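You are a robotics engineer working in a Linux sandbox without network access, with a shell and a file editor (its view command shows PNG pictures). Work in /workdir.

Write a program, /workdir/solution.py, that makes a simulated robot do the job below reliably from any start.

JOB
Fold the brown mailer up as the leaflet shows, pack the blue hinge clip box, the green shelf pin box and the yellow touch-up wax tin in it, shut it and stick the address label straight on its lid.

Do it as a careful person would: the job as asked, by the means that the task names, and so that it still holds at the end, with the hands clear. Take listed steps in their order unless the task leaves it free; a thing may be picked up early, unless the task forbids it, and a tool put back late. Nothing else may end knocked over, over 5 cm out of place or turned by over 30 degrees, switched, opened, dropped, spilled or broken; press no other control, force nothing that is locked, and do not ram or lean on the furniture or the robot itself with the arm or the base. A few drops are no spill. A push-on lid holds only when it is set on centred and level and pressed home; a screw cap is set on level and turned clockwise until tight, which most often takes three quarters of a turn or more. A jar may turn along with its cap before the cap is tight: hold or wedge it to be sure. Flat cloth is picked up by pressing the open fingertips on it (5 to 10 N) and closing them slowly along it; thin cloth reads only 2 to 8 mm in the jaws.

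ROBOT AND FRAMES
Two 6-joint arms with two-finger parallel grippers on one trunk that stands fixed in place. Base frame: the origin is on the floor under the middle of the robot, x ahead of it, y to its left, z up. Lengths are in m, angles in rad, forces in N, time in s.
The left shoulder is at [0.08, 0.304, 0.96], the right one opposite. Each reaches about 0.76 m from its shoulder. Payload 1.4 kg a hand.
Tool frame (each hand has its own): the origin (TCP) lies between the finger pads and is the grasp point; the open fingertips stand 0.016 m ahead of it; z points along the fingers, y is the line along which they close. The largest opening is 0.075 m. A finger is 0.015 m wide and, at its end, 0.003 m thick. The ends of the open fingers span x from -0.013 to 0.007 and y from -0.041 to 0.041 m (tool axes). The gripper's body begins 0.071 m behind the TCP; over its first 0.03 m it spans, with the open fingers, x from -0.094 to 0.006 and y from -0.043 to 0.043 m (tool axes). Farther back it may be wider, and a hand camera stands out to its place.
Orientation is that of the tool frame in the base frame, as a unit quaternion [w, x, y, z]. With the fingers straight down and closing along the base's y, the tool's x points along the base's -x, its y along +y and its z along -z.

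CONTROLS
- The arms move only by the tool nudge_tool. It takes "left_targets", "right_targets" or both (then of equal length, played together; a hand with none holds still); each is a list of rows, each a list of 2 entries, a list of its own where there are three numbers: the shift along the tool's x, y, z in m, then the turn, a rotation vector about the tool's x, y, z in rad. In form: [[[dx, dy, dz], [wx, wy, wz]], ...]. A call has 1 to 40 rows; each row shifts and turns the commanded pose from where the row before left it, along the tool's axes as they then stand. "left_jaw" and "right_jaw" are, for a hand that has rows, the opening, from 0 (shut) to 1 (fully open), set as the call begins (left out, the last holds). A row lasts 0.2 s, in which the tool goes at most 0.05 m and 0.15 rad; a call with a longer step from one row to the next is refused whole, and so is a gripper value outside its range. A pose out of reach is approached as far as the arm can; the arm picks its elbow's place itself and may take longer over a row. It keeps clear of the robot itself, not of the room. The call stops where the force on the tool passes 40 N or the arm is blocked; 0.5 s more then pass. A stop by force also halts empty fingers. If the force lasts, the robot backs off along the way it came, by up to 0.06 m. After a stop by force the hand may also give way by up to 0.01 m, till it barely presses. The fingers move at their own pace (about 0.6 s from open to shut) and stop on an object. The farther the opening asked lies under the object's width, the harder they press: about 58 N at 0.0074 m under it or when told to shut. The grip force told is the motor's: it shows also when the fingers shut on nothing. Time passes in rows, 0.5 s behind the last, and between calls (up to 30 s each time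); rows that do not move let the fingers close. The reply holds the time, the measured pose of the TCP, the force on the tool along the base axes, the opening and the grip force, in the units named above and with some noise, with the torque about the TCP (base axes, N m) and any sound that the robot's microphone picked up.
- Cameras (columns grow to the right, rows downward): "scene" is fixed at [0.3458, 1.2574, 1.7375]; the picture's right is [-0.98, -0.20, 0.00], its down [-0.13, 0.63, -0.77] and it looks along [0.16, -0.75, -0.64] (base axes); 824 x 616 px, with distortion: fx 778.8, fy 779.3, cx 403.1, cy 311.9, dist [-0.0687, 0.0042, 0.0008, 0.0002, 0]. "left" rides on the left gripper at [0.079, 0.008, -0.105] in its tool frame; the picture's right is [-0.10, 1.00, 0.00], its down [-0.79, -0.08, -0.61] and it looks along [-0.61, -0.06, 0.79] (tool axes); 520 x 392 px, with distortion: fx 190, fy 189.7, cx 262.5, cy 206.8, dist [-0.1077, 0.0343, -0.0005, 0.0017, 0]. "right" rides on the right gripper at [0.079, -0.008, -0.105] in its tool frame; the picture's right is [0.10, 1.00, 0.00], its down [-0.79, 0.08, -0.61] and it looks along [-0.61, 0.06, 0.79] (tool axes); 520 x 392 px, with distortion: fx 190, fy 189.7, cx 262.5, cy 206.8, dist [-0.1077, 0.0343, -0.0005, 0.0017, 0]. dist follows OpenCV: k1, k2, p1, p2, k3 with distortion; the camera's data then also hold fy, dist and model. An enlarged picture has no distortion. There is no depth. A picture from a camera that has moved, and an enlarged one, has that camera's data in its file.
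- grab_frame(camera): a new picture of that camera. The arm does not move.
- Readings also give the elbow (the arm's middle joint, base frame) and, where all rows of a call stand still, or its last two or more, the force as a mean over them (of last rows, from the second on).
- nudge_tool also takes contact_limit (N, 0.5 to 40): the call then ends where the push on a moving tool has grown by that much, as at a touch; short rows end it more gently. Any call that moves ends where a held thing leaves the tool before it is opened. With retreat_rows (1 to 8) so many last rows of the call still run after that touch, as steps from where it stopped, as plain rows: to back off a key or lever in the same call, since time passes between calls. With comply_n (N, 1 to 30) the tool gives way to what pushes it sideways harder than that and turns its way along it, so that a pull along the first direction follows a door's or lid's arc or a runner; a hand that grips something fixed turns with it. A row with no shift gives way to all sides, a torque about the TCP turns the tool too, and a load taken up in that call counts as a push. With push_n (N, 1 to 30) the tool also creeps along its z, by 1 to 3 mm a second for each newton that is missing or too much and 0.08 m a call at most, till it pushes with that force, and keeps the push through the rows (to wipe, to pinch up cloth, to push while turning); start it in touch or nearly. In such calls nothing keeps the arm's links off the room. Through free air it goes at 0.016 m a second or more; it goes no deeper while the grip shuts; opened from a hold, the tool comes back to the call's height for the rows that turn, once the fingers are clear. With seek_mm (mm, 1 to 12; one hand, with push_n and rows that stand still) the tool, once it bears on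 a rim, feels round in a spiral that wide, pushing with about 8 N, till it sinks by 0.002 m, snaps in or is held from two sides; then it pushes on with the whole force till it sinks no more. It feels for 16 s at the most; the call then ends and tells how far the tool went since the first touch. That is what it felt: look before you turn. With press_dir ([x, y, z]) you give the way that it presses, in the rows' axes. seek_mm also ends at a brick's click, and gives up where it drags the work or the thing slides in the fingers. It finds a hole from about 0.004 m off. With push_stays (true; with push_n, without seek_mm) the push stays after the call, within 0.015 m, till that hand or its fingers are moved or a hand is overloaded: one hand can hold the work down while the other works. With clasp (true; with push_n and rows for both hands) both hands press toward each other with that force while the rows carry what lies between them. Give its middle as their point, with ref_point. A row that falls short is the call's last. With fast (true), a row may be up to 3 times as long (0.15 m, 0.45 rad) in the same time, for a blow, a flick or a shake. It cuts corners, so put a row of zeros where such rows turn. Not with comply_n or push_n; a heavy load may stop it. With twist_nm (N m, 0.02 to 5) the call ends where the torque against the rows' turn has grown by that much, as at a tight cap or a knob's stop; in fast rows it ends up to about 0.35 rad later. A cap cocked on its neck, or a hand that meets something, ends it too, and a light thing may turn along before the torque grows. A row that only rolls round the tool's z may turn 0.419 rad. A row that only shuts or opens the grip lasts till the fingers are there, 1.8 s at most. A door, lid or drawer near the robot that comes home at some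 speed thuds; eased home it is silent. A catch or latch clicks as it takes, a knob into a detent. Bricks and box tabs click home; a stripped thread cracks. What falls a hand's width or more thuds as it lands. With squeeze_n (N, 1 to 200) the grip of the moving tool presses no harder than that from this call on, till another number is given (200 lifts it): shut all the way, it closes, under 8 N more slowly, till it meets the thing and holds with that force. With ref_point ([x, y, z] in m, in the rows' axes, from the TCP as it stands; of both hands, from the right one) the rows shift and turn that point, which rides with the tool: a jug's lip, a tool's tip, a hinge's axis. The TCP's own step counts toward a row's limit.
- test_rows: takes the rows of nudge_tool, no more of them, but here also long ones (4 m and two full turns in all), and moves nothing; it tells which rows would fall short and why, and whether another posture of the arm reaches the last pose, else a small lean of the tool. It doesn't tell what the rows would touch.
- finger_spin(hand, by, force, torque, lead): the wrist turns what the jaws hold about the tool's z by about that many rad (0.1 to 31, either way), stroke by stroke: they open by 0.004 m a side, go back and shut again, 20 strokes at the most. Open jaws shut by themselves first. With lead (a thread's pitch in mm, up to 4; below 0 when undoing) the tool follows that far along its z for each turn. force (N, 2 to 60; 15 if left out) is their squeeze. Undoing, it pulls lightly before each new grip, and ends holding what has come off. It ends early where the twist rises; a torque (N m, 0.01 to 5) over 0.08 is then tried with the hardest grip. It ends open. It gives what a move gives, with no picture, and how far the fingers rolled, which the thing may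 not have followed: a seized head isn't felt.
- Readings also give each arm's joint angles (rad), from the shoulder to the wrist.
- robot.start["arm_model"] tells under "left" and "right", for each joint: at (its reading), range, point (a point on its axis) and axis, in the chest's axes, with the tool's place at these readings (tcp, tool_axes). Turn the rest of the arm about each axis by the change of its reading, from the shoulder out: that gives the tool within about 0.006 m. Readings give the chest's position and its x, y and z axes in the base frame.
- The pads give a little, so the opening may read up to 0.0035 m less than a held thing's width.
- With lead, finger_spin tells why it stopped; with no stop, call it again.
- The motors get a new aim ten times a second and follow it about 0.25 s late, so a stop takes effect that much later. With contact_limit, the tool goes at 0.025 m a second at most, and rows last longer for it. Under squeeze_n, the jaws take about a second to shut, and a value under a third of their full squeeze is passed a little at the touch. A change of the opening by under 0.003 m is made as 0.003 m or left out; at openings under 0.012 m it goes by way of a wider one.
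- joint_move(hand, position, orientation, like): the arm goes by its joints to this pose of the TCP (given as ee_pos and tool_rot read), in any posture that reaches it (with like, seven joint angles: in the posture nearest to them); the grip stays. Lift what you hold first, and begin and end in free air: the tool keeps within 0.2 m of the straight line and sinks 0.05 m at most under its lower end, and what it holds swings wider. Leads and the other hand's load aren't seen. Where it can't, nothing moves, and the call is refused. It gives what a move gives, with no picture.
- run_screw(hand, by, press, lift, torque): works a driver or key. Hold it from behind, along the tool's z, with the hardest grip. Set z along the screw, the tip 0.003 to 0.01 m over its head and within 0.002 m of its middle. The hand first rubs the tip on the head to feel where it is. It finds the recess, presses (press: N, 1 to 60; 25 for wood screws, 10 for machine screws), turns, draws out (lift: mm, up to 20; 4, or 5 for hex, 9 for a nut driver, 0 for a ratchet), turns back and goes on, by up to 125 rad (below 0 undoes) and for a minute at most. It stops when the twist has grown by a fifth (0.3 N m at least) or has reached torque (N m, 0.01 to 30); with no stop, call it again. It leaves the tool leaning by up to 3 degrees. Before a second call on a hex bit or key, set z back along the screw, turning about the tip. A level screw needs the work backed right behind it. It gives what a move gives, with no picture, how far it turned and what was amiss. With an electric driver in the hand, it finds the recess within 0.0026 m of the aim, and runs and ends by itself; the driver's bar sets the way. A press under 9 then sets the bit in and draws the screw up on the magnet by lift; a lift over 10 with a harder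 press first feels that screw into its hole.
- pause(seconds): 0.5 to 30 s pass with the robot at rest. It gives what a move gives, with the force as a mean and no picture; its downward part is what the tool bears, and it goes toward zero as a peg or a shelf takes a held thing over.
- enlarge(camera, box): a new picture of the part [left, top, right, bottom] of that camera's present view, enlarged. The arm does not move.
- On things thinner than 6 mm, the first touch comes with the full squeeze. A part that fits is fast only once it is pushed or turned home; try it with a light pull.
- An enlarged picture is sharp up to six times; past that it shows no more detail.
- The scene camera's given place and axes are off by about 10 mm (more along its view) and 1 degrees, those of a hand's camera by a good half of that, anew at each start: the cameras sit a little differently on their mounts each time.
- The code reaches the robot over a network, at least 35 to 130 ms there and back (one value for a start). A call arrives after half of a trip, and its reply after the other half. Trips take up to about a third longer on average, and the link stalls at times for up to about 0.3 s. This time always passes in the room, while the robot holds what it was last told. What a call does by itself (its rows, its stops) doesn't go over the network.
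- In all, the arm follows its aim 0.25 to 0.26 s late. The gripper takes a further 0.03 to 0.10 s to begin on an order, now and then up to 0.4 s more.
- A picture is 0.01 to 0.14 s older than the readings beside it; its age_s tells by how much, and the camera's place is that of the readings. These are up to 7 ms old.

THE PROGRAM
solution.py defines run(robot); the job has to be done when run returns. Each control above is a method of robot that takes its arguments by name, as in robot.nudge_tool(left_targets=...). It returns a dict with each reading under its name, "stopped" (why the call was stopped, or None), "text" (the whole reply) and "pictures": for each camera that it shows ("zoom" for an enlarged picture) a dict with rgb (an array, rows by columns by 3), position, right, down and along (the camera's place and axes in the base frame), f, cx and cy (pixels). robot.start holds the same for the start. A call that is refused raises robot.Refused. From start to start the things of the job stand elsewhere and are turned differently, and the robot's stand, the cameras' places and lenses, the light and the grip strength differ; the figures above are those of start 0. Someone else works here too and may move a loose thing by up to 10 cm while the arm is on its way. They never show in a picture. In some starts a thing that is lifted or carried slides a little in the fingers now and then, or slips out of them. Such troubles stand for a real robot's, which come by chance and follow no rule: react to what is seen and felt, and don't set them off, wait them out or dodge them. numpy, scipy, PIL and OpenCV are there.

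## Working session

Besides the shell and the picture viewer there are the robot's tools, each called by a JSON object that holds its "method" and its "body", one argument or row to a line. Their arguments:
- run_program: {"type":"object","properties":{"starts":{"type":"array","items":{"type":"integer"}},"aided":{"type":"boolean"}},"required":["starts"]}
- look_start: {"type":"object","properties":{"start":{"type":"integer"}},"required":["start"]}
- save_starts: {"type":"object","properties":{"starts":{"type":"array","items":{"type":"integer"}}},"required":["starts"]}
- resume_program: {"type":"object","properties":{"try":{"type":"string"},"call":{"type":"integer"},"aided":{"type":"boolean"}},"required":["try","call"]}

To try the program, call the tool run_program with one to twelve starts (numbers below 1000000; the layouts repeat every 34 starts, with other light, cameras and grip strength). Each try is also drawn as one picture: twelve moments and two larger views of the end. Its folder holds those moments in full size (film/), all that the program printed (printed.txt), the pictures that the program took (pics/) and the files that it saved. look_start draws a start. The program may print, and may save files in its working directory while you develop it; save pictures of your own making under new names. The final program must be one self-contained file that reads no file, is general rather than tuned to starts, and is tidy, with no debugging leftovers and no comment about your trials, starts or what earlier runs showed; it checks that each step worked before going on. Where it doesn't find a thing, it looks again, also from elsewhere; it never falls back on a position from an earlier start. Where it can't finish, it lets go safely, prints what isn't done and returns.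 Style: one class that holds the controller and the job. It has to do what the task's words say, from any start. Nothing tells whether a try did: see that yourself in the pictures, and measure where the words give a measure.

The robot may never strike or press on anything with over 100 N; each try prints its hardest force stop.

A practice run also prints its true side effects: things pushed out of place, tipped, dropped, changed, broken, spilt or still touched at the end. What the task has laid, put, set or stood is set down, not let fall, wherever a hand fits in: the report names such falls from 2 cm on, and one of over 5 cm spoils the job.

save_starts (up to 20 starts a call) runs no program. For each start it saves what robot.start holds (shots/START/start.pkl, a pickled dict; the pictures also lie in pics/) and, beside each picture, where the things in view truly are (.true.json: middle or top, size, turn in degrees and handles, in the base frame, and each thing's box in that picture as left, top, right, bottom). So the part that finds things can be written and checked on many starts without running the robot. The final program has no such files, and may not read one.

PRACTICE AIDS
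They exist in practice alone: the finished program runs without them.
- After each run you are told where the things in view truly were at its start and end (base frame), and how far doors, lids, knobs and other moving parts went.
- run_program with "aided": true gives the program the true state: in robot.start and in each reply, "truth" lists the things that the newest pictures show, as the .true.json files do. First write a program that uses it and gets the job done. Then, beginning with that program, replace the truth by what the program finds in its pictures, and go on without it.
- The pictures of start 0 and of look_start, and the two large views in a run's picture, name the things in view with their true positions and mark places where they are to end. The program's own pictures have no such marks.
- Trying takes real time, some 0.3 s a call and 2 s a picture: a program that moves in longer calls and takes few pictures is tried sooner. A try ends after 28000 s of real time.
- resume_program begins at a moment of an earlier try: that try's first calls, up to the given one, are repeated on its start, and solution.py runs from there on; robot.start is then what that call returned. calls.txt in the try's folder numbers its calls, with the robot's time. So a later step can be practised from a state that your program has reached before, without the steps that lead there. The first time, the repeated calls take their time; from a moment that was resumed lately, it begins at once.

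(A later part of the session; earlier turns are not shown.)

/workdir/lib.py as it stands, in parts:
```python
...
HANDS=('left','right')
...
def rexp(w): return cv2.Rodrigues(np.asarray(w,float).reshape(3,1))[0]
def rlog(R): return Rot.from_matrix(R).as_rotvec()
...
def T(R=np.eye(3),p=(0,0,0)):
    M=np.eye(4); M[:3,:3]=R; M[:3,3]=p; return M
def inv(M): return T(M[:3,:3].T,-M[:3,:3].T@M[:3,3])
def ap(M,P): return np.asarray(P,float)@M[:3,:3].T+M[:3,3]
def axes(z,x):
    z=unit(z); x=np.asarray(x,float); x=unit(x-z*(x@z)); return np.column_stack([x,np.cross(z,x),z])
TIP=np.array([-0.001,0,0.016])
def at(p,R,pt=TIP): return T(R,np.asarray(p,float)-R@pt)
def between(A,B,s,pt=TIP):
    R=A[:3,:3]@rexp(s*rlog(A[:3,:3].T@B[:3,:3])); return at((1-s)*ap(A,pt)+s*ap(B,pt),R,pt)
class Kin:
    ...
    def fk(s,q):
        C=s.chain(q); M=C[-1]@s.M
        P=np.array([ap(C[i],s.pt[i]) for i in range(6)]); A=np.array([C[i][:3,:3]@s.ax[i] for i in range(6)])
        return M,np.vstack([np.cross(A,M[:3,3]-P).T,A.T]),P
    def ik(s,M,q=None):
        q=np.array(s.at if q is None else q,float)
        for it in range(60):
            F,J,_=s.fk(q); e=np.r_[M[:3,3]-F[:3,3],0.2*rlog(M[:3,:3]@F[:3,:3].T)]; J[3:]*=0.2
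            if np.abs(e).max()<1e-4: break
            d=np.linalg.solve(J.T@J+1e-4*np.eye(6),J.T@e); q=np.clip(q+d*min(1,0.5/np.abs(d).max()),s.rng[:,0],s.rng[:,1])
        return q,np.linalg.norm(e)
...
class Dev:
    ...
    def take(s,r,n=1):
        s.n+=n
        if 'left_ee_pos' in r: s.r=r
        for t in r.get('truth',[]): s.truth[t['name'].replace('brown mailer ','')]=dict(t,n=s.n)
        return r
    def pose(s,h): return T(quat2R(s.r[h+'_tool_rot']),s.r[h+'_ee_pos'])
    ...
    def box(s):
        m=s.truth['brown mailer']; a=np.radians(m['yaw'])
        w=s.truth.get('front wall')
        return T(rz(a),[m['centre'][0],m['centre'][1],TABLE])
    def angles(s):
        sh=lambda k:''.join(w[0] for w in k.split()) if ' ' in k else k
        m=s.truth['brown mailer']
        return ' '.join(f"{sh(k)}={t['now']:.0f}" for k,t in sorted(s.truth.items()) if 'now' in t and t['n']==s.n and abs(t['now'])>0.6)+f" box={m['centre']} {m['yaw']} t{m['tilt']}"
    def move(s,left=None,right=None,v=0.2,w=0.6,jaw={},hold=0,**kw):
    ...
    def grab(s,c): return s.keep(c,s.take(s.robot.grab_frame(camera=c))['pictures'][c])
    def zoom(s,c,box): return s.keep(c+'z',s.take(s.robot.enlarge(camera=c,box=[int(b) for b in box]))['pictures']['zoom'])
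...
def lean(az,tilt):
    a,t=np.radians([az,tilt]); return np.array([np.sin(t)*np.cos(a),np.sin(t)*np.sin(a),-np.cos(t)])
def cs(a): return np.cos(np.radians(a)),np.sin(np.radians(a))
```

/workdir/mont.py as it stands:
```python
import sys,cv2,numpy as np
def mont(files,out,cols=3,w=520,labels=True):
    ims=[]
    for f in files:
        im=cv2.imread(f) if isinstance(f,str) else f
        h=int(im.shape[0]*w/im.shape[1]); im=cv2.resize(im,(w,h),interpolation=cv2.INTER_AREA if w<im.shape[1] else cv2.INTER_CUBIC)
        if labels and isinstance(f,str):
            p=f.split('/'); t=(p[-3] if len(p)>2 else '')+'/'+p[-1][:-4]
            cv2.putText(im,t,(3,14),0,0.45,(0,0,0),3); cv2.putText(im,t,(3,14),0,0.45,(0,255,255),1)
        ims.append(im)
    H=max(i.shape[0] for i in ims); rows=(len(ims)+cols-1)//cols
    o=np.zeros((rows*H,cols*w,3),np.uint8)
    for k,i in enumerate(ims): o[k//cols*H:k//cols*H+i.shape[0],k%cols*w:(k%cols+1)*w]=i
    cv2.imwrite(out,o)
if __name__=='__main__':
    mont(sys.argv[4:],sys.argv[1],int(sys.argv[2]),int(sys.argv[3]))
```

```bash
cd /workdir
cat >> lib.py <<'E'
KP=np.array([80,80,80,10,10,10.])
FR=np.array([4,13,7,6,7,7.])*1e-3
class Imp(Dev):
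    def __init__(s,robot):
        super().__init__(robot)
        s.K={h:Kin(robot.start['arm_model'][h]) for h in HANDS}
        s.des={h:s.pose(h) for h in HANDS}; s.F={h:np.zeros(3) for h in HANDS}
        s.qd={h:s.K[h].ik(s.des[h],s.q(h))[0] for h in HANDS}; s.fr={h:np.zeros(6) for h in HANDS}
    def go(s,left=None,right=None,v=0.15,w=0.6,jaw={},hold=0,**kw):
        paths={}
        for h,p in (('left',left),('right',right)):
            if p is None: continue
            p=p if isinstance(p,list) else [p]
            paths[h]=[(x,np.zeros(3)) if isinstance(x,np.ndarray) else (x[0],np.asarray(x[1],float)) for x in p]
        for h in jaw: paths.setdefault(h,[(s.des[h],s.F[h])])
        N=max(len(p) for p in paths.values())
        for h in paths: paths[h]=[(s.des[h],s.F[h])]+paths[h]+[paths[h][-1]]*(N-len(paths[h]))
        seq={h:[] for h in paths}
        for i in range(N):
            n=1
            for h,p in paths.items():
                ang=np.linalg.norm(rlog(p[i][0][:3,:3].T@p[i+1][0][:3,:3]))
                n=max(n,np.ceil(np.linalg.norm(ap(p[i][0],TIP)-ap(p[i+1][0],TIP))/(v*0.2)-1e-6),np.ceil(ang/(w*0.2)-1e-6),np.ceil(np.linalg.norm(p[i][1]-p[i+1][1])/4))
            for h,p in paths.items():
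                for k in range(int(n)):
                    u=(k+1)/n; M=between(p[i][0],p[i+1][0],u); F=(1-u)*p[i][1]+u*p[i+1][1]
                    q,e=s.K[h].ik(M,s.qd[h])
                    if e>2e-3: print('   IK',h,i,k,round(e,4),q)
                    _,J,_=s.K[h].fk(q)
                    s.fr[h]=np.clip(s.fr[h]+4*(q-s.qd[h]),-FR,FR); s.qd[h]=q
                    tau=J.T@np.r_[F,np.cross(M[:3,:3]@TIP,F)]
                    qc=np.clip(q+tau/KP+s.fr[h],s.K[h].rng[:,0]+0.01,s.K[h].rng[:,1]-0.01)
                    seq[h].append(s.K[h].fk(qc)[0]); s.des[h]=M; s.F[h]=F
        return s.move(v=0.24,w=0.74,jaw=jaw,hold=hold,**seq,**kw)
    def log(s,tag,h,B=None):
        B=np.eye(4) if B is None else B
        M=s.pose(h); tip=ap(inv(B)@M,TIP); c=ap(inv(B)@s.des[h],TIP)
        q=s.q(h); qc,_=s.K[h].ik(s.cmd[h],q); _,J,_=s.K[h].fk(q)
        J=J[:3]+np.cross(J[3:].T,M[:3,:3]@TIP).T; W=1/(KP*FR)
        F=np.linalg.lstsq(J.T*W[:,None],W*KP*(qc-q-s.fr[h]),rcond=None)[0]
        f=lambda v,n=0:'['+' '.join(f'{x:.{n}f}' for x in v)+']'
        print(f"{s.n:3d} {tag} {h[0]} tip{f(tip*1e3)} err{f((tip-c)*1e3,1)} F{f(B[:3,:3].T@F,1)}",s.angles())
E
cat > exp2.py <<'E'
def run(robot):
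    d=Imp(robot); d.scene=d.grab('scene'); B=d.box(); Rb=B[:3,:3]
    RL=axes(lean(0,20),[0,-1,0]); RR=axes(lean(180,45),[0,-1,0])
    L=lambda x,y,z,F=(0,0,0):(B@at([x,y,z],RL),Rb@F)
    Rr=lambda x,y,z,F=(0,0,0):(B@at([x,y,z],RR),Rb@F)
    d.go(left=L(-0.02,0,0.1),right=Rr(0.24,0,0.15),jaw={'left':0,'right':0})
    d.go(left=L(-0.02,0,0.01),right=Rr(0.24,0,0.01)); d.log('down','left',B); d.log('down','right',B)
    d.go(left=[L(-0.02,0,0.003),L(-0.02,0,0.003,(0,0,-14))],right=[Rr(0.24,0,0),Rr(0.24,0,0,(0,0,-2))],v=0.03); d.log('down','left',B); d.log('down','right',B)
    zt=ap(inv(B)@d.pose('right'),TIP)[2]
    for x,f in ((0.222,1),(0.22,3),(0.22,5)):
        d.go(right=Rr(x,0,zt,(-f,0,-1.5)),v=0.03); d.log('in','right',B)
    d.zoom('right',[130,100,390,296])
    for a in (3,6,10,20,30,45):
        c,s=cs(a); d.go(right=Rr(0.098+0.122*c,0,zt+0.122*s,(-4*c,0,-4*s+0.5)),v=0.05); d.log(f'arc{a}','right',B)
    d.grab('right')
    d.go(right=Rr(0.25,0,0.13),v=0.05); d.log('off','right',B)
    d.take(robot.pause(seconds=3)); d.log('wait','right',B)
E
./mk exp2.py
```

```text
(no output)
```

{"method": "run_program", "body": {
  "starts": [32],
  "aided": true
}}

```text
start 32: the program ran to its end; ended at 22 s after 17 calls; force stops 0; side effects: sp box is still touched; picture: runs/009_start32/film.png
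truly, at the start (base frame, m): brown mailer middle [0.418, -0.009, 0.741], turned -96.0 degrees; blue hinge clip box middle [0.505, 0.387, 0.749], turned 174.0 degrees; brown mailer inside top [0.422, -0.01, 0.743], turned -96.0 degrees; green shelf pin box middle [0.487, 0.286, 0.748], turned 15.0 degrees; yellow touch-up wax tin middle [0.572, 0.26, 0.748], turned -102.0 degrees; address label middle [0.525, -0.321, 0.815], turned -111.0 degrees; brown mailer left front ear middle [0.347, 0.118, 0.741], turned to -0.0 degrees (shut 90.0, open 0.0); brown mailer left inner wall middle [0.438, 0.183, 0.741], turned to 0.0 degrees (shut 90.0, open 0.0); brown mailer left wall top middle [0.434, 0.151, 0.741], turned to 0.0 degrees (shut 90.0, open 0.0); brown mailer right inner wall middle [0.399, -0.202, 0.741], turned to 0.0 degrees (shut 90.0, open 0.0); brown mailer left outer wall middle [0.431, 0.118, 0.741], turned to -0.0 degrees (shut 90.0, open 0.0); label feeder middle [0.565, -0.336, 0.777], turned -111.0 degrees; brown mailer right wall top middle [0.403, -0.17, 0.741], turned to 0.0 degrees (shut 90.0, open 0.0); brown mailer right front ear middle [0.323, -0.12, 0.741], turned to -0.0 degrees (shut 90.0, open 0.0); brown mailer front wall middle [0.334, -0.001, 0.741], turned to 0.0 degrees (shut 90.0, open 0.0); brown mailer left back ear middle [0.513, 0.101, 0.741], turned to 0.0 degrees (shut 90.0, open 0.0)
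truly, at the end (base frame, m): brown mailer middle [0.418, -0.009, 0.741], turned -96.0 degrees; blue hinge clip box middle [0.505, 0.387, 0.749], turned 174.0 degrees; brown mailer inside top [0.422, -0.01, 0.743], turned -96.0 degrees; green shelf pin box middle [0.487, 0.286, 0.748], turned 15.0 degrees; yellow touch-up wax tin middle [0.572, 0.26, 0.748], turned -102.0 degrees; address label middle [0.525, -0.321, 0.815], turned -111.0 degrees; brown mailer front wall middle [0.334, -0.001, 0.742], turned to 0.0 degrees (shut 90.0, open 0.0); brown mailer back wall middle [0.503, -0.018, 0.742], turned to 0.0 degrees (shut 90.0, open 0.0); brown mailer left outer wall middle [0.431, 0.118, 0.742], turned to 0.0 degrees (shut 90.0, open 0.0); brown mailer left front ear middle [0.347, 0.118, 0.742], turned to 0.0 degrees (shut 90.0, open 0.0); brown mailer left back ear middle [0.514, 0.101, 0.742], turned to 0.0 degrees (shut 90.0, open 0.0); brown mailer left wall top middle [0.434, 0.151, 0.742], turned to -0.0 degrees (shut 90.0, open 0.0); brown mailer right inner wall middle [0.399, -0.202, 0.742], turned to -0.0 degrees (shut 90.0, open 0.0); brown mailer right outer wall middle [0.406, -0.137, 0.742], turned to 0.0 degrees (shut 90.0, open 0.0); brown mailer left inner wall middle [0.438, 0.183, 0.742], turned to -0.0 degrees (shut 90.0, open 0.0); brown mailer right front ear middle [0.323, -0.12, 0.742], turned to 0.0 degrees (shut 90.0, open 0.0)
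truly, parts that move: brown mailer left front ear turns from 90 (shut) to 0 (open) degrees: -0 at the start, -0 to -0 on the way, 0 at the end; brown mailer left inner wall turns from 90 (shut) to 0 (open) degrees: 0 at the start, 0 to 0 on the way, -0 at the end; brown mailer left wall top turns from 90 (shut) to 0 (open) degrees: 0 at the start, 0 to 0 on the way, -0 at the end; brown mailer right inner wall turns from 90 (shut) to 0 (open) degrees: 0 at the start, 0 to 0 on the way, -0 at the end; brown mailer left outer wall turns from 90 (shut) to 0 (open) degrees: -0 at the start, -0 to -0 on the way, 0 at the end; brown mailer right wall top turns from 90 (shut) to 0 (open) degrees: 0 at the start, 0 to 0 on the way, -0 at the end; brown mailer right front ear turns from 90 (shut) to 0 (open) degrees: -0 at the start, -0 to -0 on the way, 0 at the end; brown mailer front wall turns from 90 (shut) to 0 (open) degrees: 0 at the start, 0 to 0 on the way, 0 at the end
  3 down l tip[-19 -2 10] err[0.8 -1.5 -0.0] F[-0.5 0.1 1.0]  box=[0.418, -0.009, 0.741] -96.0 t0
  3 down r tip[240 -2 10] err[0.4 -2.0 -0.2] F[-0.3 0.2 -0.2]  box=[0.418, -0.009, 0.741] -96.0 t0
  4 down l tip[-21 -3 1] err[-1.2 -2.9 -2.5] F[-0.4 0.1 -12.3]  box=[0.418, -0.009, 0.741] -96.0 t0
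  4 down r tip[240 -3 1] err[0.0 -2.6 0.9] F[-0.5 0.5 -2.6]  box=[0.418, -0.009, 0.741] -96.0 t0
  5 in r tip[227 2 1] err[4.8 2.0 0.2] F[-3.2 -0.1 -3.1]  box=[0.418, -0.009, 0.741] -96.0 t0
  6 in r tip[220 1 1] err[0.5 0.9 0.5] F[-3.1 -0.3 -1.6]  box=[0.418, -0.009, 0.741] -96.0 t0
  7 in r tip[220 1 2] err[-0.3 0.7 0.7] F[-5.1 -0.2 -1.7]  box=[0.418, -0.009, 0.741] -96.0 t0
  9 arc3 r tip[208 -4 12] err[-12.3 -4.4 5.0] F[0.4 0.4 1.3]  box=[0.418, -0.009, 0.741] -96.0 t0
 10 arc6 r tip[207 -4 19] err[-12.1 -4.1 5.1] F[0.1 0.4 0.6]  box=[0.418, -0.009, 0.741] -96.0 t0
 11 arc10 r tip[207 -3 26] err[-11.4 -3.0 4.1] F[0.0 0.1 0.3]  box=[0.418, -0.009, 0.741] -96.0 t0
 12 arc20 r tip[202 -3 46] err[-10.4 -2.9 3.1] F[-0.1 -0.3 -0.4]  box=[0.418, -0.009, 0.741] -96.0 t0
 13 arc30 r tip[194 -4 63] err[-9.7 -3.5 1.4] F[0.3 -0.3 -0.7]  box=[0.418, -0.009, 0.741] -96.0 t0
 14 arc45 r tip[178 -4 85] err[-5.8 -3.6 -2.4] F[0.0 -0.1 -1.0]  box=[0.418, -0.009, 0.741] -96.0 t0
 16 off r tip[250 0 129] err[-0.1 0.1 -0.8] F[-0.1 0.3 -0.2]  box=[0.418, -0.009, 0.741] -96.0 t0
 17 wait r tip[250 0 129] err[0.0 0.3 -0.6] F[-0.1 0.3 -0.2]  box=[0.418, -0.009, 0.741] -96.0 t0
```

```bash
cd /workdir; cat > exp2.py <<'E'
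def run(robot):
    d=Imp(robot); d.scene=d.grab('scene'); B=d.box(); Rb=B[:3,:3]
    RL=axes(lean(0,20),[0,-1,0])
    L=lambda x,y,z,F=(0,0,0):(B@at([x,y,z],RL),Rb@F)
    d.go(left=L(-0.02,0,0.1),right=B@at([0.24,0,0.15],axes(lean(180,45),[0,-1,0])),jaw={'left':0,'right':0})
    d.go(left=L(-0.02,0,0.01))
    d.go(left=[L(-0.02,0,0.003),L(-0.02,0,0.003,(0,0,-14))],v=0.03)
    for jaw,tilt in ((0,8),(0,18),(0.4,20),(0.4,40),(0.4,58)):
        RR=axes(lean(180,tilt),[0,-1,0]); sg=np.sign(RR[0,1])
        pt=TIP+[0,sg*(jaw*0.0375+0.002),0]; off=RR@(TIP-pt)
        Rr=lambda x,y,z,F=(0,0,0):(B@at([x,y,z],RR,pt),Rb@F)
        d.go(right=[Rr(0.24,0,0.03),Rr(0.235,0,0.01)],jaw={'right':jaw})
        d.go(right=[Rr(0.235,0,0),Rr(0.235,0,0,(0,0,-2))],v=0.03)
        zt=ap(inv(B)@d.pose('right'),pt)[2]; print('VAR',jaw,tilt,'zt %.1f'%(zt*1e3))
        d.go(right=[Rr(0.221,0,zt,(-1.5,0,-1.5)),Rr(0.221,0,zt,(-5,0,-1.5))],v=0.03); d.log('in','right',B)
        d.zoom('right',[130,100,390,296])
        x0=ap(inv(B)@d.pose('right'),pt)[0]-0.098
        for a in (3,10):
            c,s=cs(a); d.go(right=Rr(0.098+x0*c,0,zt+x0*s,(-5*c,0,-5*s+0.5)),v=0.03); d.log(f'arc{a}','right',B)
        d.go(right=Rr(0.24,0,0.03),v=0.05); d.log('off','right',B)
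E
./mk exp2.py
```

```text
(no output)
```

{"method": "run_program", "body": {
  "starts": [32],
  "aided": true
}}

```text
start 32: the program ran to its end; ended at 44 s after 39 calls; force stops 0; side effects: sp box is still touched; picture: runs/010_start32/film.png
truly, at the start (base frame, m): brown mailer middle [0.418, -0.009, 0.741], turned -96.0 degrees; blue hinge clip box middle [0.505, 0.387, 0.749], turned 174.0 degrees; brown mailer inside top [0.422, -0.01, 0.743], turned -96.0 degrees; green shelf pin box middle [0.487, 0.286, 0.748], turned 15.0 degrees; yellow touch-up wax tin middle [0.572, 0.26, 0.748], turned -102.0 degrees; address label middle [0.525, -0.321, 0.815], turned -111.0 degrees; brown mailer left front ear middle [0.347, 0.118, 0.741], turned to -0.0 degrees (shut 90.0, open 0.0); brown mailer left inner wall middle [0.438, 0.183, 0.741], turned to 0.0 degrees (shut 90.0, open 0.0); brown mailer left wall top middle [0.434, 0.151, 0.741], turned to 0.0 degrees (shut 90.0, open 0.0); brown mailer right inner wall middle [0.399, -0.202, 0.741], turned to 0.0 degrees (shut 90.0, open 0.0); brown mailer left outer wall middle [0.431, 0.118, 0.741], turned to -0.0 degrees (shut 90.0, open 0.0); label feeder middle [0.565, -0.336, 0.777], turned -111.0 degrees; brown mailer right wall top middle [0.403, -0.17, 0.741], turned to 0.0 degrees (shut 90.0, open 0.0); brown mailer right front ear middle [0.323, -0.12, 0.741], turned to -0.0 degrees (shut 90.0, open 0.0); brown mailer front wall middle [0.334, -0.001, 0.741], turned to 0.0 degrees (shut 90.0, open 0.0); brown mailer left back ear middle [0.513, 0.101, 0.741], turned to 0.0 degrees (shut 90.0, open 0.0)
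truly, at the end (base frame, m): brown mailer middle [0.419, -0.008, 0.741], turned -96.0 degrees; blue hinge clip box middle [0.505, 0.387, 0.749], turned 174.0 degrees; brown mailer inside top [0.423, -0.009, 0.743], turned -96.0 degrees; green shelf pin box middle [0.487, 0.286, 0.748], turned 15.0 degrees; yellow touch-up wax tin middle [0.572, 0.26, 0.748], turned -102.0 degrees; address label middle [0.525, -0.321, 0.815], turned -111.0 degrees; brown mailer right inner wall middle [0.399, -0.201, 0.743], turned to 0.8 degrees (shut 90.0, open 0.0); brown mailer front wall middle [0.334, 0.0, 0.742], turned to 0.0 degrees (shut 90.0, open 0.0); brown mailer back wall middle [0.504, -0.017, 0.742], turned to 0.0 degrees (shut 90.0, open 0.0); brown mailer right wall top middle [0.403, -0.168, 0.742], turned to 1.0 degrees (shut 90.0, open 0.0); brown mailer left outer wall middle [0.432, 0.119, 0.742], turned to 0.0 degrees (shut 90.0, open 0.0); brown mailer left front ear middle [0.348, 0.119, 0.742], turned to 0.0 degrees (shut 90.0, open 0.0); brown mailer right outer wall middle [0.406, -0.136, 0.742], turned to 0.3 degrees (shut 90.0, open 0.0); brown mailer left back ear middle [0.514, 0.102, 0.742], turned to 0.0 degrees (shut 90.0, open 0.0); brown mailer left wall top middle [0.435, 0.152, 0.742], turned to -0.0 degrees (shut 90.0, open 0.0); brown mailer right front ear middle [0.324, -0.119, 0.742], turned to 0.0 degrees (shut 90.0, open 0.0)
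truly, parts that move: brown mailer left front ear turns from 90 (shut) to 0 (open) degrees: -0 at the start, -0 to -0 on the way, 0 at the end; brown mailer left inner wall turns from 90 (shut) to 0 (open) degrees: 0 at the start, 0 to 0 on the way, 0 at the end; brown mailer left wall top turns from 90 (shut) to 0 (open) degrees: 0 at the start, 0 to 0 on the way, -0 at the end; brown mailer right inner wall turns from 90 (shut) to 0 (open) degrees: 0 at the start, 0 to 4.6 on the way, 0.8 at the end; brown mailer left outer wall turns from 90 (shut) to 0 (open) degrees: -0 at the start, -0 to -0 on the way, 0 at the end; brown mailer right wall top turns from 90 (shut) to 0 (open) degrees: 0 at the start, 0 to 5.1 on the way, 1 at the end; brown mailer right front ear turns from 90 (shut) to 0 (open) degrees: -0 at the start, -0 to -0 on the way, 0 at the end; brown mailer front wall turns from 90 (shut) to 0 (open) degrees: 0 at the start, 0 to 0 on the way, 0 at the end
VAR 0 8 zt -1.2
  7 in r tip[220 1 -0] err[1.1 1.2 0.7] F[-5.3 -0.1 -2.3]  box=[0.419, -0.009, 0.741] -96.0 t0
  9 arc3 r tip[220 2 4] err[0.4 1.6 -1.3] F[-5.1 -0.2 0.5] row=1 box=[0.419, -0.009, 0.741] -96.0 t0
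 10 arc10 r tip[218 2 20] err[-0.3 1.5 -0.4] F[-4.9 -0.1 0.3] riw=4 row=5 rwt=5 box=[0.419, -0.009, 0.741] -96.0 t0
 11 off r tip[238 -1 30] err[-0.4 -1.0 -0.4] F[-0.0 0.2 -0.3]  box=[0.419, -0.009, 0.741] -96.0 t0
VAR 0 18 zt -1.0
 14 in r tip[220 1 0] err[0.8 0.7 0.5] F[-5.2 -0.1 -1.6]  box=[0.419, -0.009, 0.741] -96.0 t0
 16 arc3 r tip[220 1 5] err[0.3 0.9 -0.7] F[-4.8 -0.1 1.2] row=2 box=[0.419, -0.009, 0.741] -96.0 t0
 17 arc10 r tip[218 1 20] err[0.1 0.9 -0.9] F[-4.9 -0.0 0.1] riw=5 row=5 rwt=5 box=[0.419, -0.009, 0.741] -96.0 t0
 18 off r tip[236 0 32] err[-1.9 0.3 1.1] F[0.2 -0.1 -0.9]  box=[0.419, -0.009, 0.741] -96.0 t0
VAR 0.4 20 zt -1.0
 21 in r tip[204 1 5] err[-1.2 1.1 0.6] F[-4.7 0.0 -0.9]  box=[0.419, -0.009, 0.741] -96.0 t0
 23 arc3 r tip[203 1 11] err[-0.2 1.3 0.3] F[-5.0 -0.2 0.3] row=2 rwt=1 box=[0.419, -0.009, 0.741] -96.0 t0
 24 arc10 r tip[202 1 25] err[0.2 1.3 -1.0] F[-5.0 -0.2 -0.2] riw=4 row=5 rwt=5 box=[0.419, -0.009, 0.741] -96.0 t0
 25 off r tip[223 2 37] err[-1.4 1.5 1.1] F[0.1 -0.3 -1.0]  box=[0.419, -0.009, 0.741] -96.0 t0
VAR 0.4 40 zt -0.3
 28 in r tip[207 1 11] err[-1.5 0.7 0.6] F[-4.5 -0.1 -1.3]  box=[0.419, -0.009, 0.741] -96.0 t0
 30 arc3 r tip[206 0 18] err[-0.5 0.1 0.6] F[-4.8 -0.1 0.0] riw=1 row=2 rwt=2 box=[0.419, -0.009, 0.741] -96.0 t0
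 31 arc10 r tip[191 -5 36] err[-13.7 -5.0 4.4] F[0.3 0.5 1.8] riw=1 rwt=1 box=[0.419, -0.009, 0.741] -96.0 t0
 32 off r tip[225 0 42] err[-1.8 0.1 0.9] F[0.5 -0.1 -0.2] riw=1 rwt=1 box=[0.419, -0.009, 0.741] -96.0 t0
VAR 0.4 58 zt 0.2
 35 in r tip[210 -0 16] err[-2.0 -0.5 1.4] F[-4.0 -0.1 -1.1] riw=1 box=[0.419, -0.008, 0.741] -96.0 t0
 37 arc3 r tip[199 -3 27] err[-10.3 -2.9 5.8] F[-0.3 -0.0 0.7] riw=1 rwt=1 box=[0.419, -0.008, 0.741] -96.0 t0
 38 arc10 r tip[197 -4 41] err[-11.3 -4.0 5.8] F[-0.2 0.2 -0.1] riw=1 rwt=1 box=[0.419, -0.008, 0.741] -96.0 t0
 39 off r tip[230 0 45] err[-0.7 0.3 0.6] F[0.2 0.0 -0.1] riw=1 rwt=1 box=[0.419, -0.008, 0.741] -96.0 t0
```

```bash
cd /workdir; cat > last <<'E'
#!/bin/bash
ls -d runs/* | sort | tail -${1:-1}
E
chmod +x last; R=$(./last); head -12 $R/printed.txt; python3 mont.py v/a.png 3 520 runs/009*/p*rightz.png $R/p*rightz.png
```

```text
VAR 0 8 zt -1.2
  7 in r tip[220 1 -0] err[1.1 1.2 0.7] F[-5.3 -0.1 -2.3]  box=[0.419, -0.009, 0.741] -96.0 t0
  9 arc3 r tip[220 2 4] err[0.4 1.6 -1.3] F[-5.1 -0.2 0.5] row=1 box=[0.419, -0.009, 0.741] -96.0 t0
 10 arc10 r tip[218 2 20] err[-0.3 1.5 -0.4] F[-4.9 -0.1 0.3] riw=4 row=5 rwt=5 box=[0.419, -0.009, 0.741] -96.0 t0
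 11 off r tip[238 -1 30] err[-0.4 -1.0 -0.4] F[-0.0 0.2 -0.3]  box=[0.419, -0.009, 0.741] -96.0 t0
VAR 0 18 zt -1.0
 14 in r tip[220 1 0] err[0.8 0.7 0.5] F[-5.2 -0.1 -1.6]  box=[0.419, -0.009, 0.741] -96.0 t0
 16 arc3 r tip[220 1 5] err[0.3 0.9 -0.7] F[-4.8 -0.1 1.2] row=2 box=[0.419, -0.009, 0.741] -96.0 t0
 17 arc10 r tip[218 1 20] err[0.1 0.9 -0.9] F[-4.9 -0.0 0.1] riw=5 row=5 rwt=5 box=[0.419, -0.009, 0.741] -96.0 t0
 18 off r tip[236 0 32] err[-1.9 0.3 1.1] F[0.2 -0.1 -0.9]  box=[0.419, -0.009, 0.741] -96.0 t0
VAR 0.4 20 zt -1.0
 21 in r tip[204 1 5] err[-1.2 1.1 0.6] F[-4.7 0.0 -0.9]  box=[0.419, -0.009, 0.741] -96.0 t0
```

View /workdir/v/a.png

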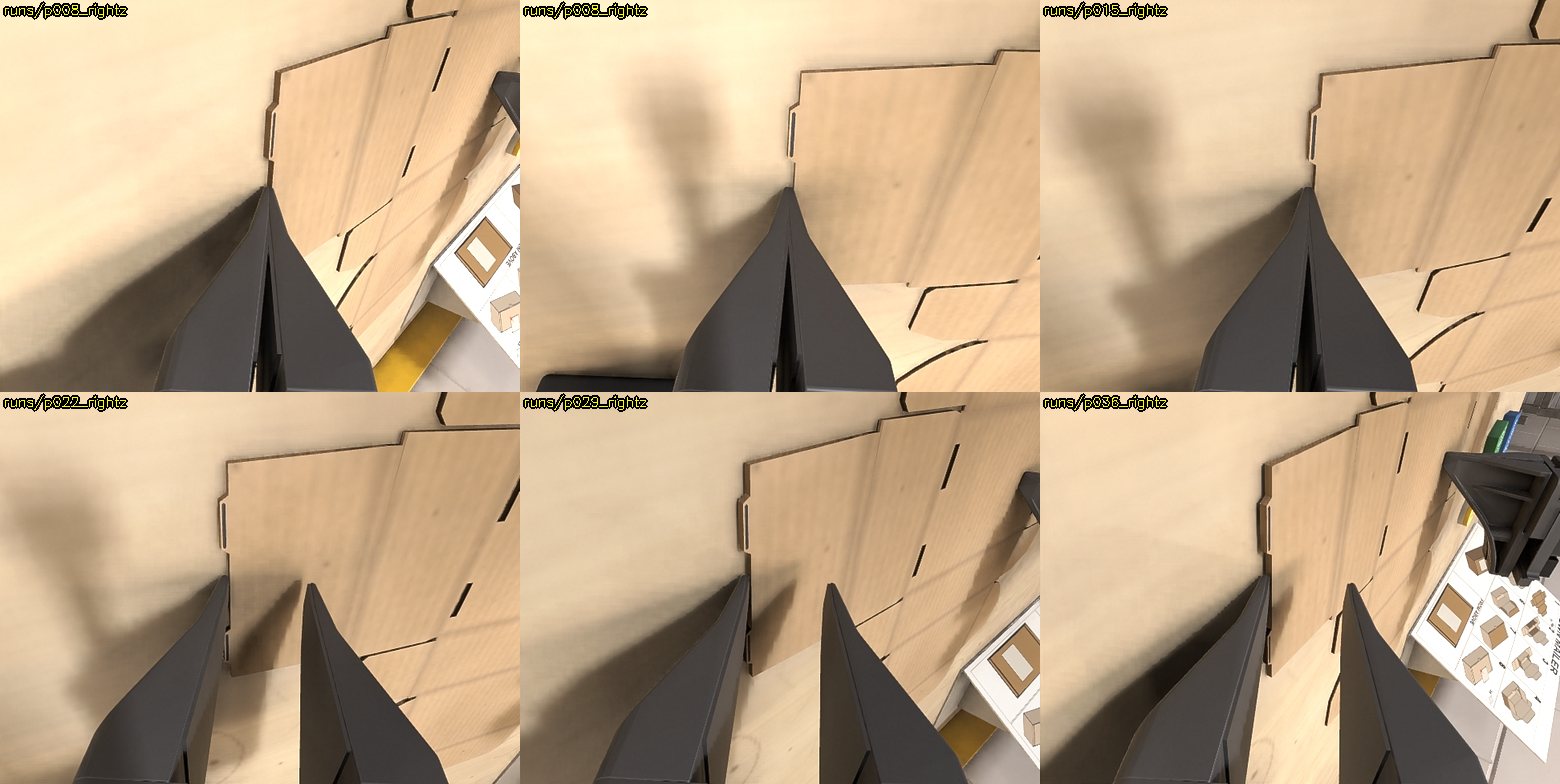

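```bash
cd /workdir
cat > exp4.py <<'E'
def run(robot):
    d=Imp(robot); d.scene=d.grab('scene'); B=d.box(); Rb=B[:3,:3]
    RL=axes(lean(0,35),[0,-1,0])
    L=lambda x,y,z,F=(0,0,0):(B@at([x,y,z],RL),Rb@F)
    RR=rexp([np.radians(15),0,0])@axes(lean(180,20),[1,0,0])
    Rr=lambda x,y,z,F=(0,0,0):(B@at([x,y,z],RR),Rb@F)
    X=0.06
    d.go(left=L(-0.06,0.02,0.1),right=Rr(X,-0.13,0.12),jaw={'left':0,'right':0})
    d.go(left=L(-0.06,0.02,0.01),right=Rr(X,-0.128,0.01))
    d.go(left=[L(-0.06,0.02,0.003),L(-0.06,0.02,0.003,(0,0,-14))],right=[Rr(X,-0.128,0),Rr(X,-0.128,0,(0,0,-2))],v=0.03); d.log('down','right',B)
    zt=max(-0.001,ap(inv(B)@d.pose('right'),TIP)[2])
    d.go(right=[Rr(X,-0.115,zt,(0,1.5,-1.5)),Rr(X,-0.115,zt,(0,4,-1.5))],v=0.03); d.log('in','right',B)
    r0=-ap(inv(B)@d.pose('right'),TIP)[1]-0.0555
    for a in (10,20,35,50):
        c,s=cs(a); d.go(right=Rr(X,-0.0555-r0*c,zt+r0*s,(0,4*c,-4*s+0.5)),v=0.03); d.log(f'arc{a}','right',B)
    d.go(right=Rr(X,-0.125,0.04),v=0.05); d.log('off','right',B)
    for a in (70,90,110,130,150):
        c,s=cs(a); 
        P=[]
        for b in range(a-50,a+1,10):
            c,s=cs(b); P.append(Rr(X,-0.0555-0.045*c-0.004*s,0.0015+0.045*s-0.004*c))
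        d.go(right=P,v=0.05); d.log(f'push{a}','right',B)
        d.go(right=P[::-1],v=0.05); d.log(f'back','right',B)
        d.go(right=T(p=Rb@[0,-0.02,0])@P[0][0],v=0.05); d.log(f'off','right',B)
    for t in (2,10,30):
        d.take(robot.pause(seconds=t)); d.log(f'wait{t}','right',B)
E
./mk exp4.py
```

```text
(no output)
```

{"method": "run_program", "body": {
  "starts": [32],
  "aided": true
}}

```text
start 32: the program ran to its end; ended at 84 s after 28 calls; force stops 0; side effects: sp box is still touched; picture: runs/011_start32/film.png
truly, at the start (base frame, m): brown mailer middle [0.418, -0.009, 0.741], turned -96.0 degrees; blue hinge clip box middle [0.505, 0.387, 0.749], turned 174.0 degrees; brown mailer inside top [0.422, -0.01, 0.743], turned -96.0 degrees; green shelf pin box middle [0.487, 0.286, 0.748], turned 15.0 degrees; yellow touch-up wax tin middle [0.572, 0.26, 0.748], turned -102.0 degrees; address label middle [0.525, -0.321, 0.815], turned -111.0 degrees; brown mailer left front ear middle [0.347, 0.118, 0.741], turned to -0.0 degrees (shut 90.0, open 0.0); brown mailer left inner wall middle [0.438, 0.183, 0.741], turned to 0.0 degrees (shut 90.0, open 0.0); brown mailer left wall top middle [0.434, 0.151, 0.741], turned to 0.0 degrees (shut 90.0, open 0.0); brown mailer right inner wall middle [0.399, -0.202, 0.741], turned to 0.0 degrees (shut 90.0, open 0.0); brown mailer left outer wall middle [0.431, 0.118, 0.741], turned to -0.0 degrees (shut 90.0, open 0.0); label feeder middle [0.565, -0.336, 0.777], turned -111.0 degrees; brown mailer right wall top middle [0.403, -0.17, 0.741], turned to 0.0 degrees (shut 90.0, open 0.0); brown mailer right front ear middle [0.323, -0.12, 0.741], turned to -0.0 degrees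 (shut 90.0, open 0.0); brown mailer front wall middle [0.334, -0.001, 0.741], turned to 0.0 degrees (shut 90.0, open 0.0); brown mailer left back ear middle [0.513, 0.101, 0.741], turned to 0.0 degrees (shut 90.0, open 0.0)
truly, at the end (base frame, m): brown mailer middle [0.418, -0.01, 0.741], turned -96.0 degrees; blue hinge clip box middle [0.505, 0.387, 0.749], turned 174.0 degrees; brown mailer inside top [0.422, -0.01, 0.743], turned -96.0 degrees; green shelf pin box middle [0.487, 0.286, 0.748], turned 15.0 degrees; yellow touch-up wax tin middle [0.572, 0.26, 0.748], turned -102.0 degrees; address label middle [0.525, -0.321, 0.815], turned -111.0 degrees; brown mailer left outer wall middle [0.431, 0.118, 0.741], turned to 0.0 degrees (shut 90.0, open 0.0); brown mailer right front ear middle [0.323, -0.12, 0.742], turned to -0.0 degrees (shut 90.0, open 0.0); brown mailer left back ear middle [0.513, 0.101, 0.741], turned to 0.0 degrees (shut 90.0, open 0.0); brown mailer front wall middle [0.334, -0.001, 0.742], turned to 0.0 degrees (shut 90.0, open 0.0); brown mailer left wall top middle [0.434, 0.15, 0.742], turned to -0.0 degrees (shut 90.0, open 0.0); brown mailer back wall middle [0.503, -0.018, 0.741], turned to 0.0 degrees (shut 90.0, open 0.0); brown mailer left front ear middle [0.347, 0.117, 0.742], turned to -0.0 degrees (shut 90.0, open 0.0); brown mailer right outer wall middle [0.406, -0.137, 0.741], turned to -0.0 degrees (shut 90.0, open 0.0); brown mailer left inner wall middle [0.437, 0.183, 0.742], turned to -0.0 degrees (shut 90.0, open 0.0); brown mailer right wall top middle [0.403, -0.17, 0.741], turned to -0.0 degrees (shut 90.0, open 0.0)
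truly, parts that move: brown mailer left front ear turns from 90 (shut) to 0 (open) degrees: -0 at the start, -0 to -0 on the way, -0 at the end; brown mailer left inner wall turns from 90 (shut) to 0 (open) degrees: 0 at the start, 0 to 0 on the way, -0 at the end; brown mailer left wall top turns from 90 (shut) to 0 (open) degrees: 0 at the start, 0 to 0 on the way, -0 at the end; brown mailer right inner wall turns from 90 (shut) to 0 (open) degrees: 0 at the start, 0 to 0 on the way, 0 at the end; brown mailer left outer wall turns from 90 (shut) to 0 (open) degrees: -0 at the start, -0 to -0 on the way, 0 at the end; brown mailer right wall top turns from 90 (shut) to 0 (open) degrees: 0 at the start, 0 to 0 on the way, -0 at the end; brown mailer right front ear turns from 90 (shut) to 0 (open) degrees: -0 at the start, -0 to -0 on the way, -0 at the end; brown mailer front wall turns from 90 (shut) to 0 (open) degrees: 0 at the start, 0 to 0 on the way, 0 at the end
  4 down r tip[67 -132 -5] err[7.4 -4.1 -5.3] F[0.6 -1.1 3.4]  box=[0.418, -0.009, 0.741] -96.0 t0
  5 in r tip[66 -121 -5] err[6.3 -5.7 -3.8] F[-0.8 4.9 -2.6]  box=[0.418, -0.01, 0.741] -96.0 t0
  6 arc10 r tip[61 -106 16] err[0.9 13.3 6.1] F[-0.9 1.8 -1.8]  box=[0.418, -0.01, 0.741] -96.0 t0
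  7 arc20 r tip[55 -96 30] err[-5.0 20.4 8.8] F[0.0 0.0 -0.2]  box=[0.418, -0.01, 0.741] -96.0 t0
  8 arc35 r tip[59 -94 40] err[-0.6 15.1 4.0] F[0.2 -0.3 0.6]  box=[0.418, -0.01, 0.741] -96.0 t0
  9 arc50 r tip[63 -89 50] err[2.7 8.6 0.6] F[-0.1 0.2 -0.5]  box=[0.418, -0.01, 0.741] -96.0 t0
 10 off r tip[61 -122 41] err[0.5 2.6 1.4] F[-0.4 -0.2 0.1]  box=[0.418, -0.01, 0.741] -96.0 t0
 11 push70 r tip[61 -75 42] err[0.7 0.0 -0.6] F[0.3 -0.5 1.5]  box=[0.418, -0.01, 0.741] -96.0 t0
 12 back r tip[61 -99 13] err[0.8 -0.0 -0.6] F[0.0 -0.2 0.6]  box=[0.418, -0.01, 0.741] -96.0 t0
 13 off r tip[60 -118 14] err[-0.2 0.9 0.9] F[-0.7 0.7 -2.2]  box=[0.418, -0.01, 0.741] -96.0 t0
 14 push90 r tip[61 -60 45] err[0.6 -0.2 -1.2] F[0.3 -0.4 1.2]  box=[0.418, -0.01, 0.741] -96.0 t0
 15 back r tip[60 -93 27] err[0.4 0.0 -0.2] F[-0.2 0.2 -0.3]  box=[0.418, -0.01, 0.741] -96.0 t0
 16 off r tip[61 -111 28] err[0.6 1.4 0.5] F[-0.1 -0.1 0.2]  box=[0.418, -0.01, 0.741] -96.0 t0
 17 push110 r tip[61 -45 43] err[0.9 -1.2 -1.8] F[0.3 -0.3 1.1]  box=[0.418, -0.01, 0.741] -96.0 t0
 18 back r tip[59 -81 40] err[-0.8 0.8 1.1] F[-0.6 0.6 -2.0]  box=[0.418, -0.01, 0.741] -96.0 t0
 19 off r tip[60 -101 39] err[0.3 0.6 0.8] F[-0.6 0.5 -1.9]  box=[0.418, -0.01, 0.741] -96.0 t0
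 20 push130 r tip[61 -31 37] err[1.1 -1.6 -1.6] F[0.2 -0.2 1.1]  box=[0.418, -0.01, 0.741] -96.0 t0
 21 back r tip[60 -67 45] err[-0.2 0.5 -0.1] F[-0.6 0.7 -1.7]  box=[0.418, -0.01, 0.741] -96.0 t0
 22 off r tip[61 -87 44] err[0.8 0.6 -0.7] F[-0.3 0.2 -0.5]  box=[0.418, -0.01, 0.741] -96.0 t0
 23 push150 r tip[61 -20 26] err[1.5 -1.7 -1.6] F[0.5 -0.7 1.8]  box=[0.418, -0.01, 0.741] -96.0 t0
 24 back r tip[59 -51 47] err[-1.1 0.9 0.6] F[-0.3 0.5 -1.4]  box=[0.418, -0.01, 0.741] -96.0 t0
 25 off r tip[60 -72 46] err[0.5 0.1 -0.2] F[-0.2 0.4 -0.8]  box=[0.418, -0.01, 0.741] -96.0 t0
 26 wait2 r tip[60 -72 46] err[0.5 -0.3 -0.4] F[-0.2 0.3 -0.5]  box=[0.418, -0.01, 0.741] -96.0 t0
 27 wait10 r tip[61 -72 46] err[0.5 -0.8 -0.1] F[-0.2 0.2 -0.2]  box=[0.418, -0.01, 0.741] -96.0 t0
 28 wait30 r tip[61 -73 46] err[0.9 -1.3 -0.1] F[-0.1 0.3 -0.4]  box=[0.418, -0.01, 0.741] -96.0 t0
```

```bash
cd /workdir; python3 - <<'E'
s=open('exp4.py').read()
s=s.replace("""    d.go(left=L(-0.06,0.02,0.01),right=Rr(X,-0.128,0.01))
""","""    d.go(left=L(0,0.05,0.01)); d.go(left=[L(0,0.05,0.003),L(0,0.05,0.003,(0,0,-6)),L(0,0.1,0.003,(0,2,-6)),L(0,0.1,0.003),L(0,0.1,0.03)],v=0.05); d.log('drag','left',B)
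    B=d.box(); Rb=B[:3,:3]
    d.go(left=L(-0.06,0.02,0.01),right=Rr(X,-0.128,0.01))
""").replace("(2,10,30)","(2,10)")
open('exp4.py','w').write(s)
E
./mk exp4.py
```

```text
(no output)
```

{"method": "run_program", "body": {
  "starts": [32],
  "aided": true
}}

```text
start 32: the program ran to its end; ended at 58 s after 29 calls; force stops 0; side effects: sp box is still touched; picture: runs/012_start32/film.png
truly, at the start (base frame, m): brown mailer middle [0.418, -0.009, 0.741], turned -96.0 degrees; blue hinge clip box middle [0.505, 0.387, 0.749], turned 174.0 degrees; brown mailer inside top [0.422, -0.01, 0.743], turned -96.0 degrees; green shelf pin box middle [0.487, 0.286, 0.748], turned 15.0 degrees; yellow touch-up wax tin middle [0.572, 0.26, 0.748], turned -102.0 degrees; address label middle [0.525, -0.321, 0.815], turned -111.0 degrees; brown mailer left front ear middle [0.347, 0.118, 0.741], turned to -0.0 degrees (shut 90.0, open 0.0); brown mailer left inner wall middle [0.438, 0.183, 0.741], turned to 0.0 degrees (shut 90.0, open 0.0); brown mailer left wall top middle [0.434, 0.151, 0.741], turned to 0.0 degrees (shut 90.0, open 0.0); brown mailer right inner wall middle [0.399, -0.202, 0.741], turned to 0.0 degrees (shut 90.0, open 0.0); brown mailer left outer wall middle [0.431, 0.118, 0.741], turned to -0.0 degrees (shut 90.0, open 0.0); label feeder middle [0.565, -0.336, 0.777], turned -111.0 degrees; brown mailer right wall top middle [0.403, -0.17, 0.741], turned to 0.0 degrees (shut 90.0, open 0.0); brown mailer right front ear middle [0.323, -0.12, 0.741], turned to -0.0 degrees (shut 90.0, open 0.0); brown mailer front wall middle [0.334, -0.001, 0.741], turned to 0.0 degrees (shut 90.0, open 0.0); brown mailer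 left back ear middle [0.513, 0.101, 0.741], turned to 0.0 degrees (shut 90.0, open 0.0)
truly, at the end (base frame, m): brown mailer middle [0.455, -0.018, 0.741], turned -97.0 degrees; blue hinge clip box middle [0.505, 0.387, 0.749], turned 174.0 degrees; brown mailer inside top [0.459, -0.018, 0.743], turned -97.0 degrees; green shelf pin box middle [0.487, 0.286, 0.748], turned 15.0 degrees; yellow touch-up wax tin middle [0.572, 0.26, 0.748], turned -102.0 degrees; address label middle [0.525, -0.321, 0.815], turned -111.0 degrees; brown mailer left outer wall middle [0.47, 0.109, 0.742], turned to 0.0 degrees (shut 90.0, open 0.0); brown mailer right front ear middle [0.359, -0.127, 0.742], turned to 0.0 degrees (shut 90.0, open 0.0); brown mailer left back ear middle [0.552, 0.091, 0.742], turned to 0.0 degrees (shut 90.0, open 0.0); brown mailer front wall middle [0.371, -0.008, 0.742], turned to 0.0 degrees (shut 90.0, open 0.0); brown mailer left wall top middle [0.474, 0.142, 0.742], turned to -0.0 degrees (shut 90.0, open 0.0); brown mailer back wall middle [0.54, -0.028, 0.741], turned to 0.0 degrees (shut 90.0, open 0.0); brown mailer left front ear middle [0.386, 0.11, 0.742], turned to 0.0 degrees (shut 90.0, open 0.0); brown mailer right outer wall middle [0.441, -0.145, 0.742], turned to 0.0 degrees (shut 90.0, open 0.0); brown mailer left inner wall middle [0.477, 0.174, 0.742], turned to -0.0 degrees (shut 90.0, open 0.0); brown mailer right wall top middle [0.437, -0.178, 0.742], turned to -0.0 degrees (shut 90.0, open 0.0)
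truly, parts that move: brown mailer left front ear turns from 90 (shut) to 0 (open) degrees: -0 at the start, -0 to -0 on the way, 0 at the end; brown mailer left inner wall turns from 90 (shut) to 0 (open) degrees: 0 at the start, 0 to 0 on the way, -0 at the end; brown mailer left wall top turns from 90 (shut) to 0 (open) degrees: 0 at the start, 0 to 0 on the way, -0 at the end; brown mailer right inner wall turns from 90 (shut) to 0 (open) degrees: 0 at the start, 0 to 0 on the way, 0 at the end; brown mailer left outer wall turns from 90 (shut) to 0 (open) degrees: -0 at the start, -0 to -0 on the way, 0 at the end; brown mailer right wall top turns from 90 (shut) to 0 (open) degrees: 0 at the start, 0 to 0 on the way, -0 at the end; brown mailer right front ear turns from 90 (shut) to 0 (open) degrees: -0 at the start, -0 to -0 on the way, 0 at the end; brown mailer front wall turns from 90 (shut) to 0 (open) degrees: 0 at the start, 0 to 0 on the way, 0 at the end
95 0.2404 1.1688 0.9927 0.3732]
  4 drag l tip[1 106 48] err[1.4 6.5 18.3] F[0.8 -0.2 -1.4]  box=[0.455, -0.018, 0.742] -97.0 t0
  6 down r tip[61 -129 2] err[1.4 -0.9 1.9] F[-1.1 1.4 -4.9]  box=[0.455, -0.018, 0.741] -97.0 t0
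  7 in r tip[59 -99 6] err[-0.7 16.1 4.5] F[0.0 0.8 1.3]  box=[0.455, -0.018, 0.741] -97.0 t0
  8 arc10 r tip[55 -75 18] err[-4.8 23.6 8.4] F[0.6 -0.8 2.6]  box=[0.455, -0.018, 0.741] -97.0 t0
  9 arc20 r tip[56 -74 26] err[-4.3 22.4 9.3] F[0.2 -0.2 0.7]  box=[0.455, -0.018, 0.741] -97.0 t0
 10 arc35 r tip[59 -74 32] err[-0.6 16.6 4.9] F[0.1 -0.2 0.2]  box=[0.455, -0.018, 0.741] -97.0 t0
 11 arc50 r tip[63 -74 35] err[2.8 9.0 -0.3] F[0.1 -0.1 0.3]  box=[0.455, -0.018, 0.741] -97.0 t0
 12 off r tip[59 -124 41] err[-0.8 1.2 0.6] F[-0.2 -0.0 -0.7]  box=[0.455, -0.018, 0.741] -97.0 t0
 13 push70 r tip[61 -75 41] err[0.6 -0.3 -1.4] F[0.6 -0.9 2.3]  box=[0.455, -0.018, 0.741] -97.0 t0
 14 back r tip[62 -99 12] err[1.7 -0.3 -0.9] F[-0.0 -0.1 0.4]  box=[0.455, -0.018, 0.741] -97.0 t0
 15 off r tip[60 -119 13] err[0.1 -0.2 -0.6] F[-0.2 0.1 -0.6]  box=[0.455, -0.018, 0.741] -97.0 t0
 16 push90 r tip[61 -60 45] err[0.7 -0.3 -1.1] F[0.2 -0.3 1.2]  box=[0.455, -0.018, 0.741] -97.0 t0
 17 back r tip[61 -93 27] err[0.6 -0.1 -0.4] F[-0.1 0.1 -0.1]  box=[0.455, -0.018, 0.741] -97.0 t0
 18 off r tip[61 -112 28] err[0.6 0.8 0.6] F[-0.7 0.8 -1.7]  box=[0.455, -0.018, 0.741] -97.0 t0
 19 push110 r tip[61 -46 43] err[1.0 -1.9 -1.9] F[0.2 -0.2 0.8]  box=[0.455, -0.018, 0.741] -97.0 t0
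 20 back r tip[60 -82 39] err[0.5 -0.1 0.2] F[-0.2 0.2 -0.6]  box=[0.455, -0.018, 0.741] -97.0 t0
 21 off r tip[60 -101 39] err[0.3 0.4 0.1] F[-0.4 0.4 -1.4]  box=[0.455, -0.018, 0.741] -97.0 t0
 22 push130 r tip[60 -30 37] err[0.2 -0.3 -1.7] F[-0.1 -0.1 0.2]  box=[0.455, -0.018, 0.741] -97.0 t0
 23 back r tip[60 -67 46] err[0.5 0.6 0.5] F[-0.2 0.4 -0.5]  box=[0.455, -0.018, 0.741] -97.0 t0
 24 off r tip[61 -87 45] err[0.7 -0.2 -0.0] F[-0.0 0.0 0.4]  box=[0.455, -0.018, 0.741] -97.0 t0
 25 push150 r tip[61 -20 26] err[1.3 -1.7 -1.8] F[-0.4 0.7 -1.1]  box=[0.455, -0.018, 0.741] -97.0 t0
 26 back r tip[60 -51 46] err[-0.0 0.7 -0.3] F[-0.4 0.5 -1.2]  box=[0.455, -0.018, 0.741] -97.0 t0
 27 off r tip[60 -72 46] err[0.2 0.0 -0.4] F[-0.5 0.4 -1.1]  box=[0.455, -0.018, 0.741] -97.0 t0
 28 wait2 r tip[60 -72 46] err[0.3 -0.3 -0.6] F[-0.4 0.6 -1.3]  box=[0.455, -0.018, 0.741] -97.0 t0
 29 wait10 r tip[61 -72 46] err[0.7 -0.6 -0.4] F[-0.5 0.6 -1.3]  box=[0.455, -0.018, 0.741] -97.0 t0
```

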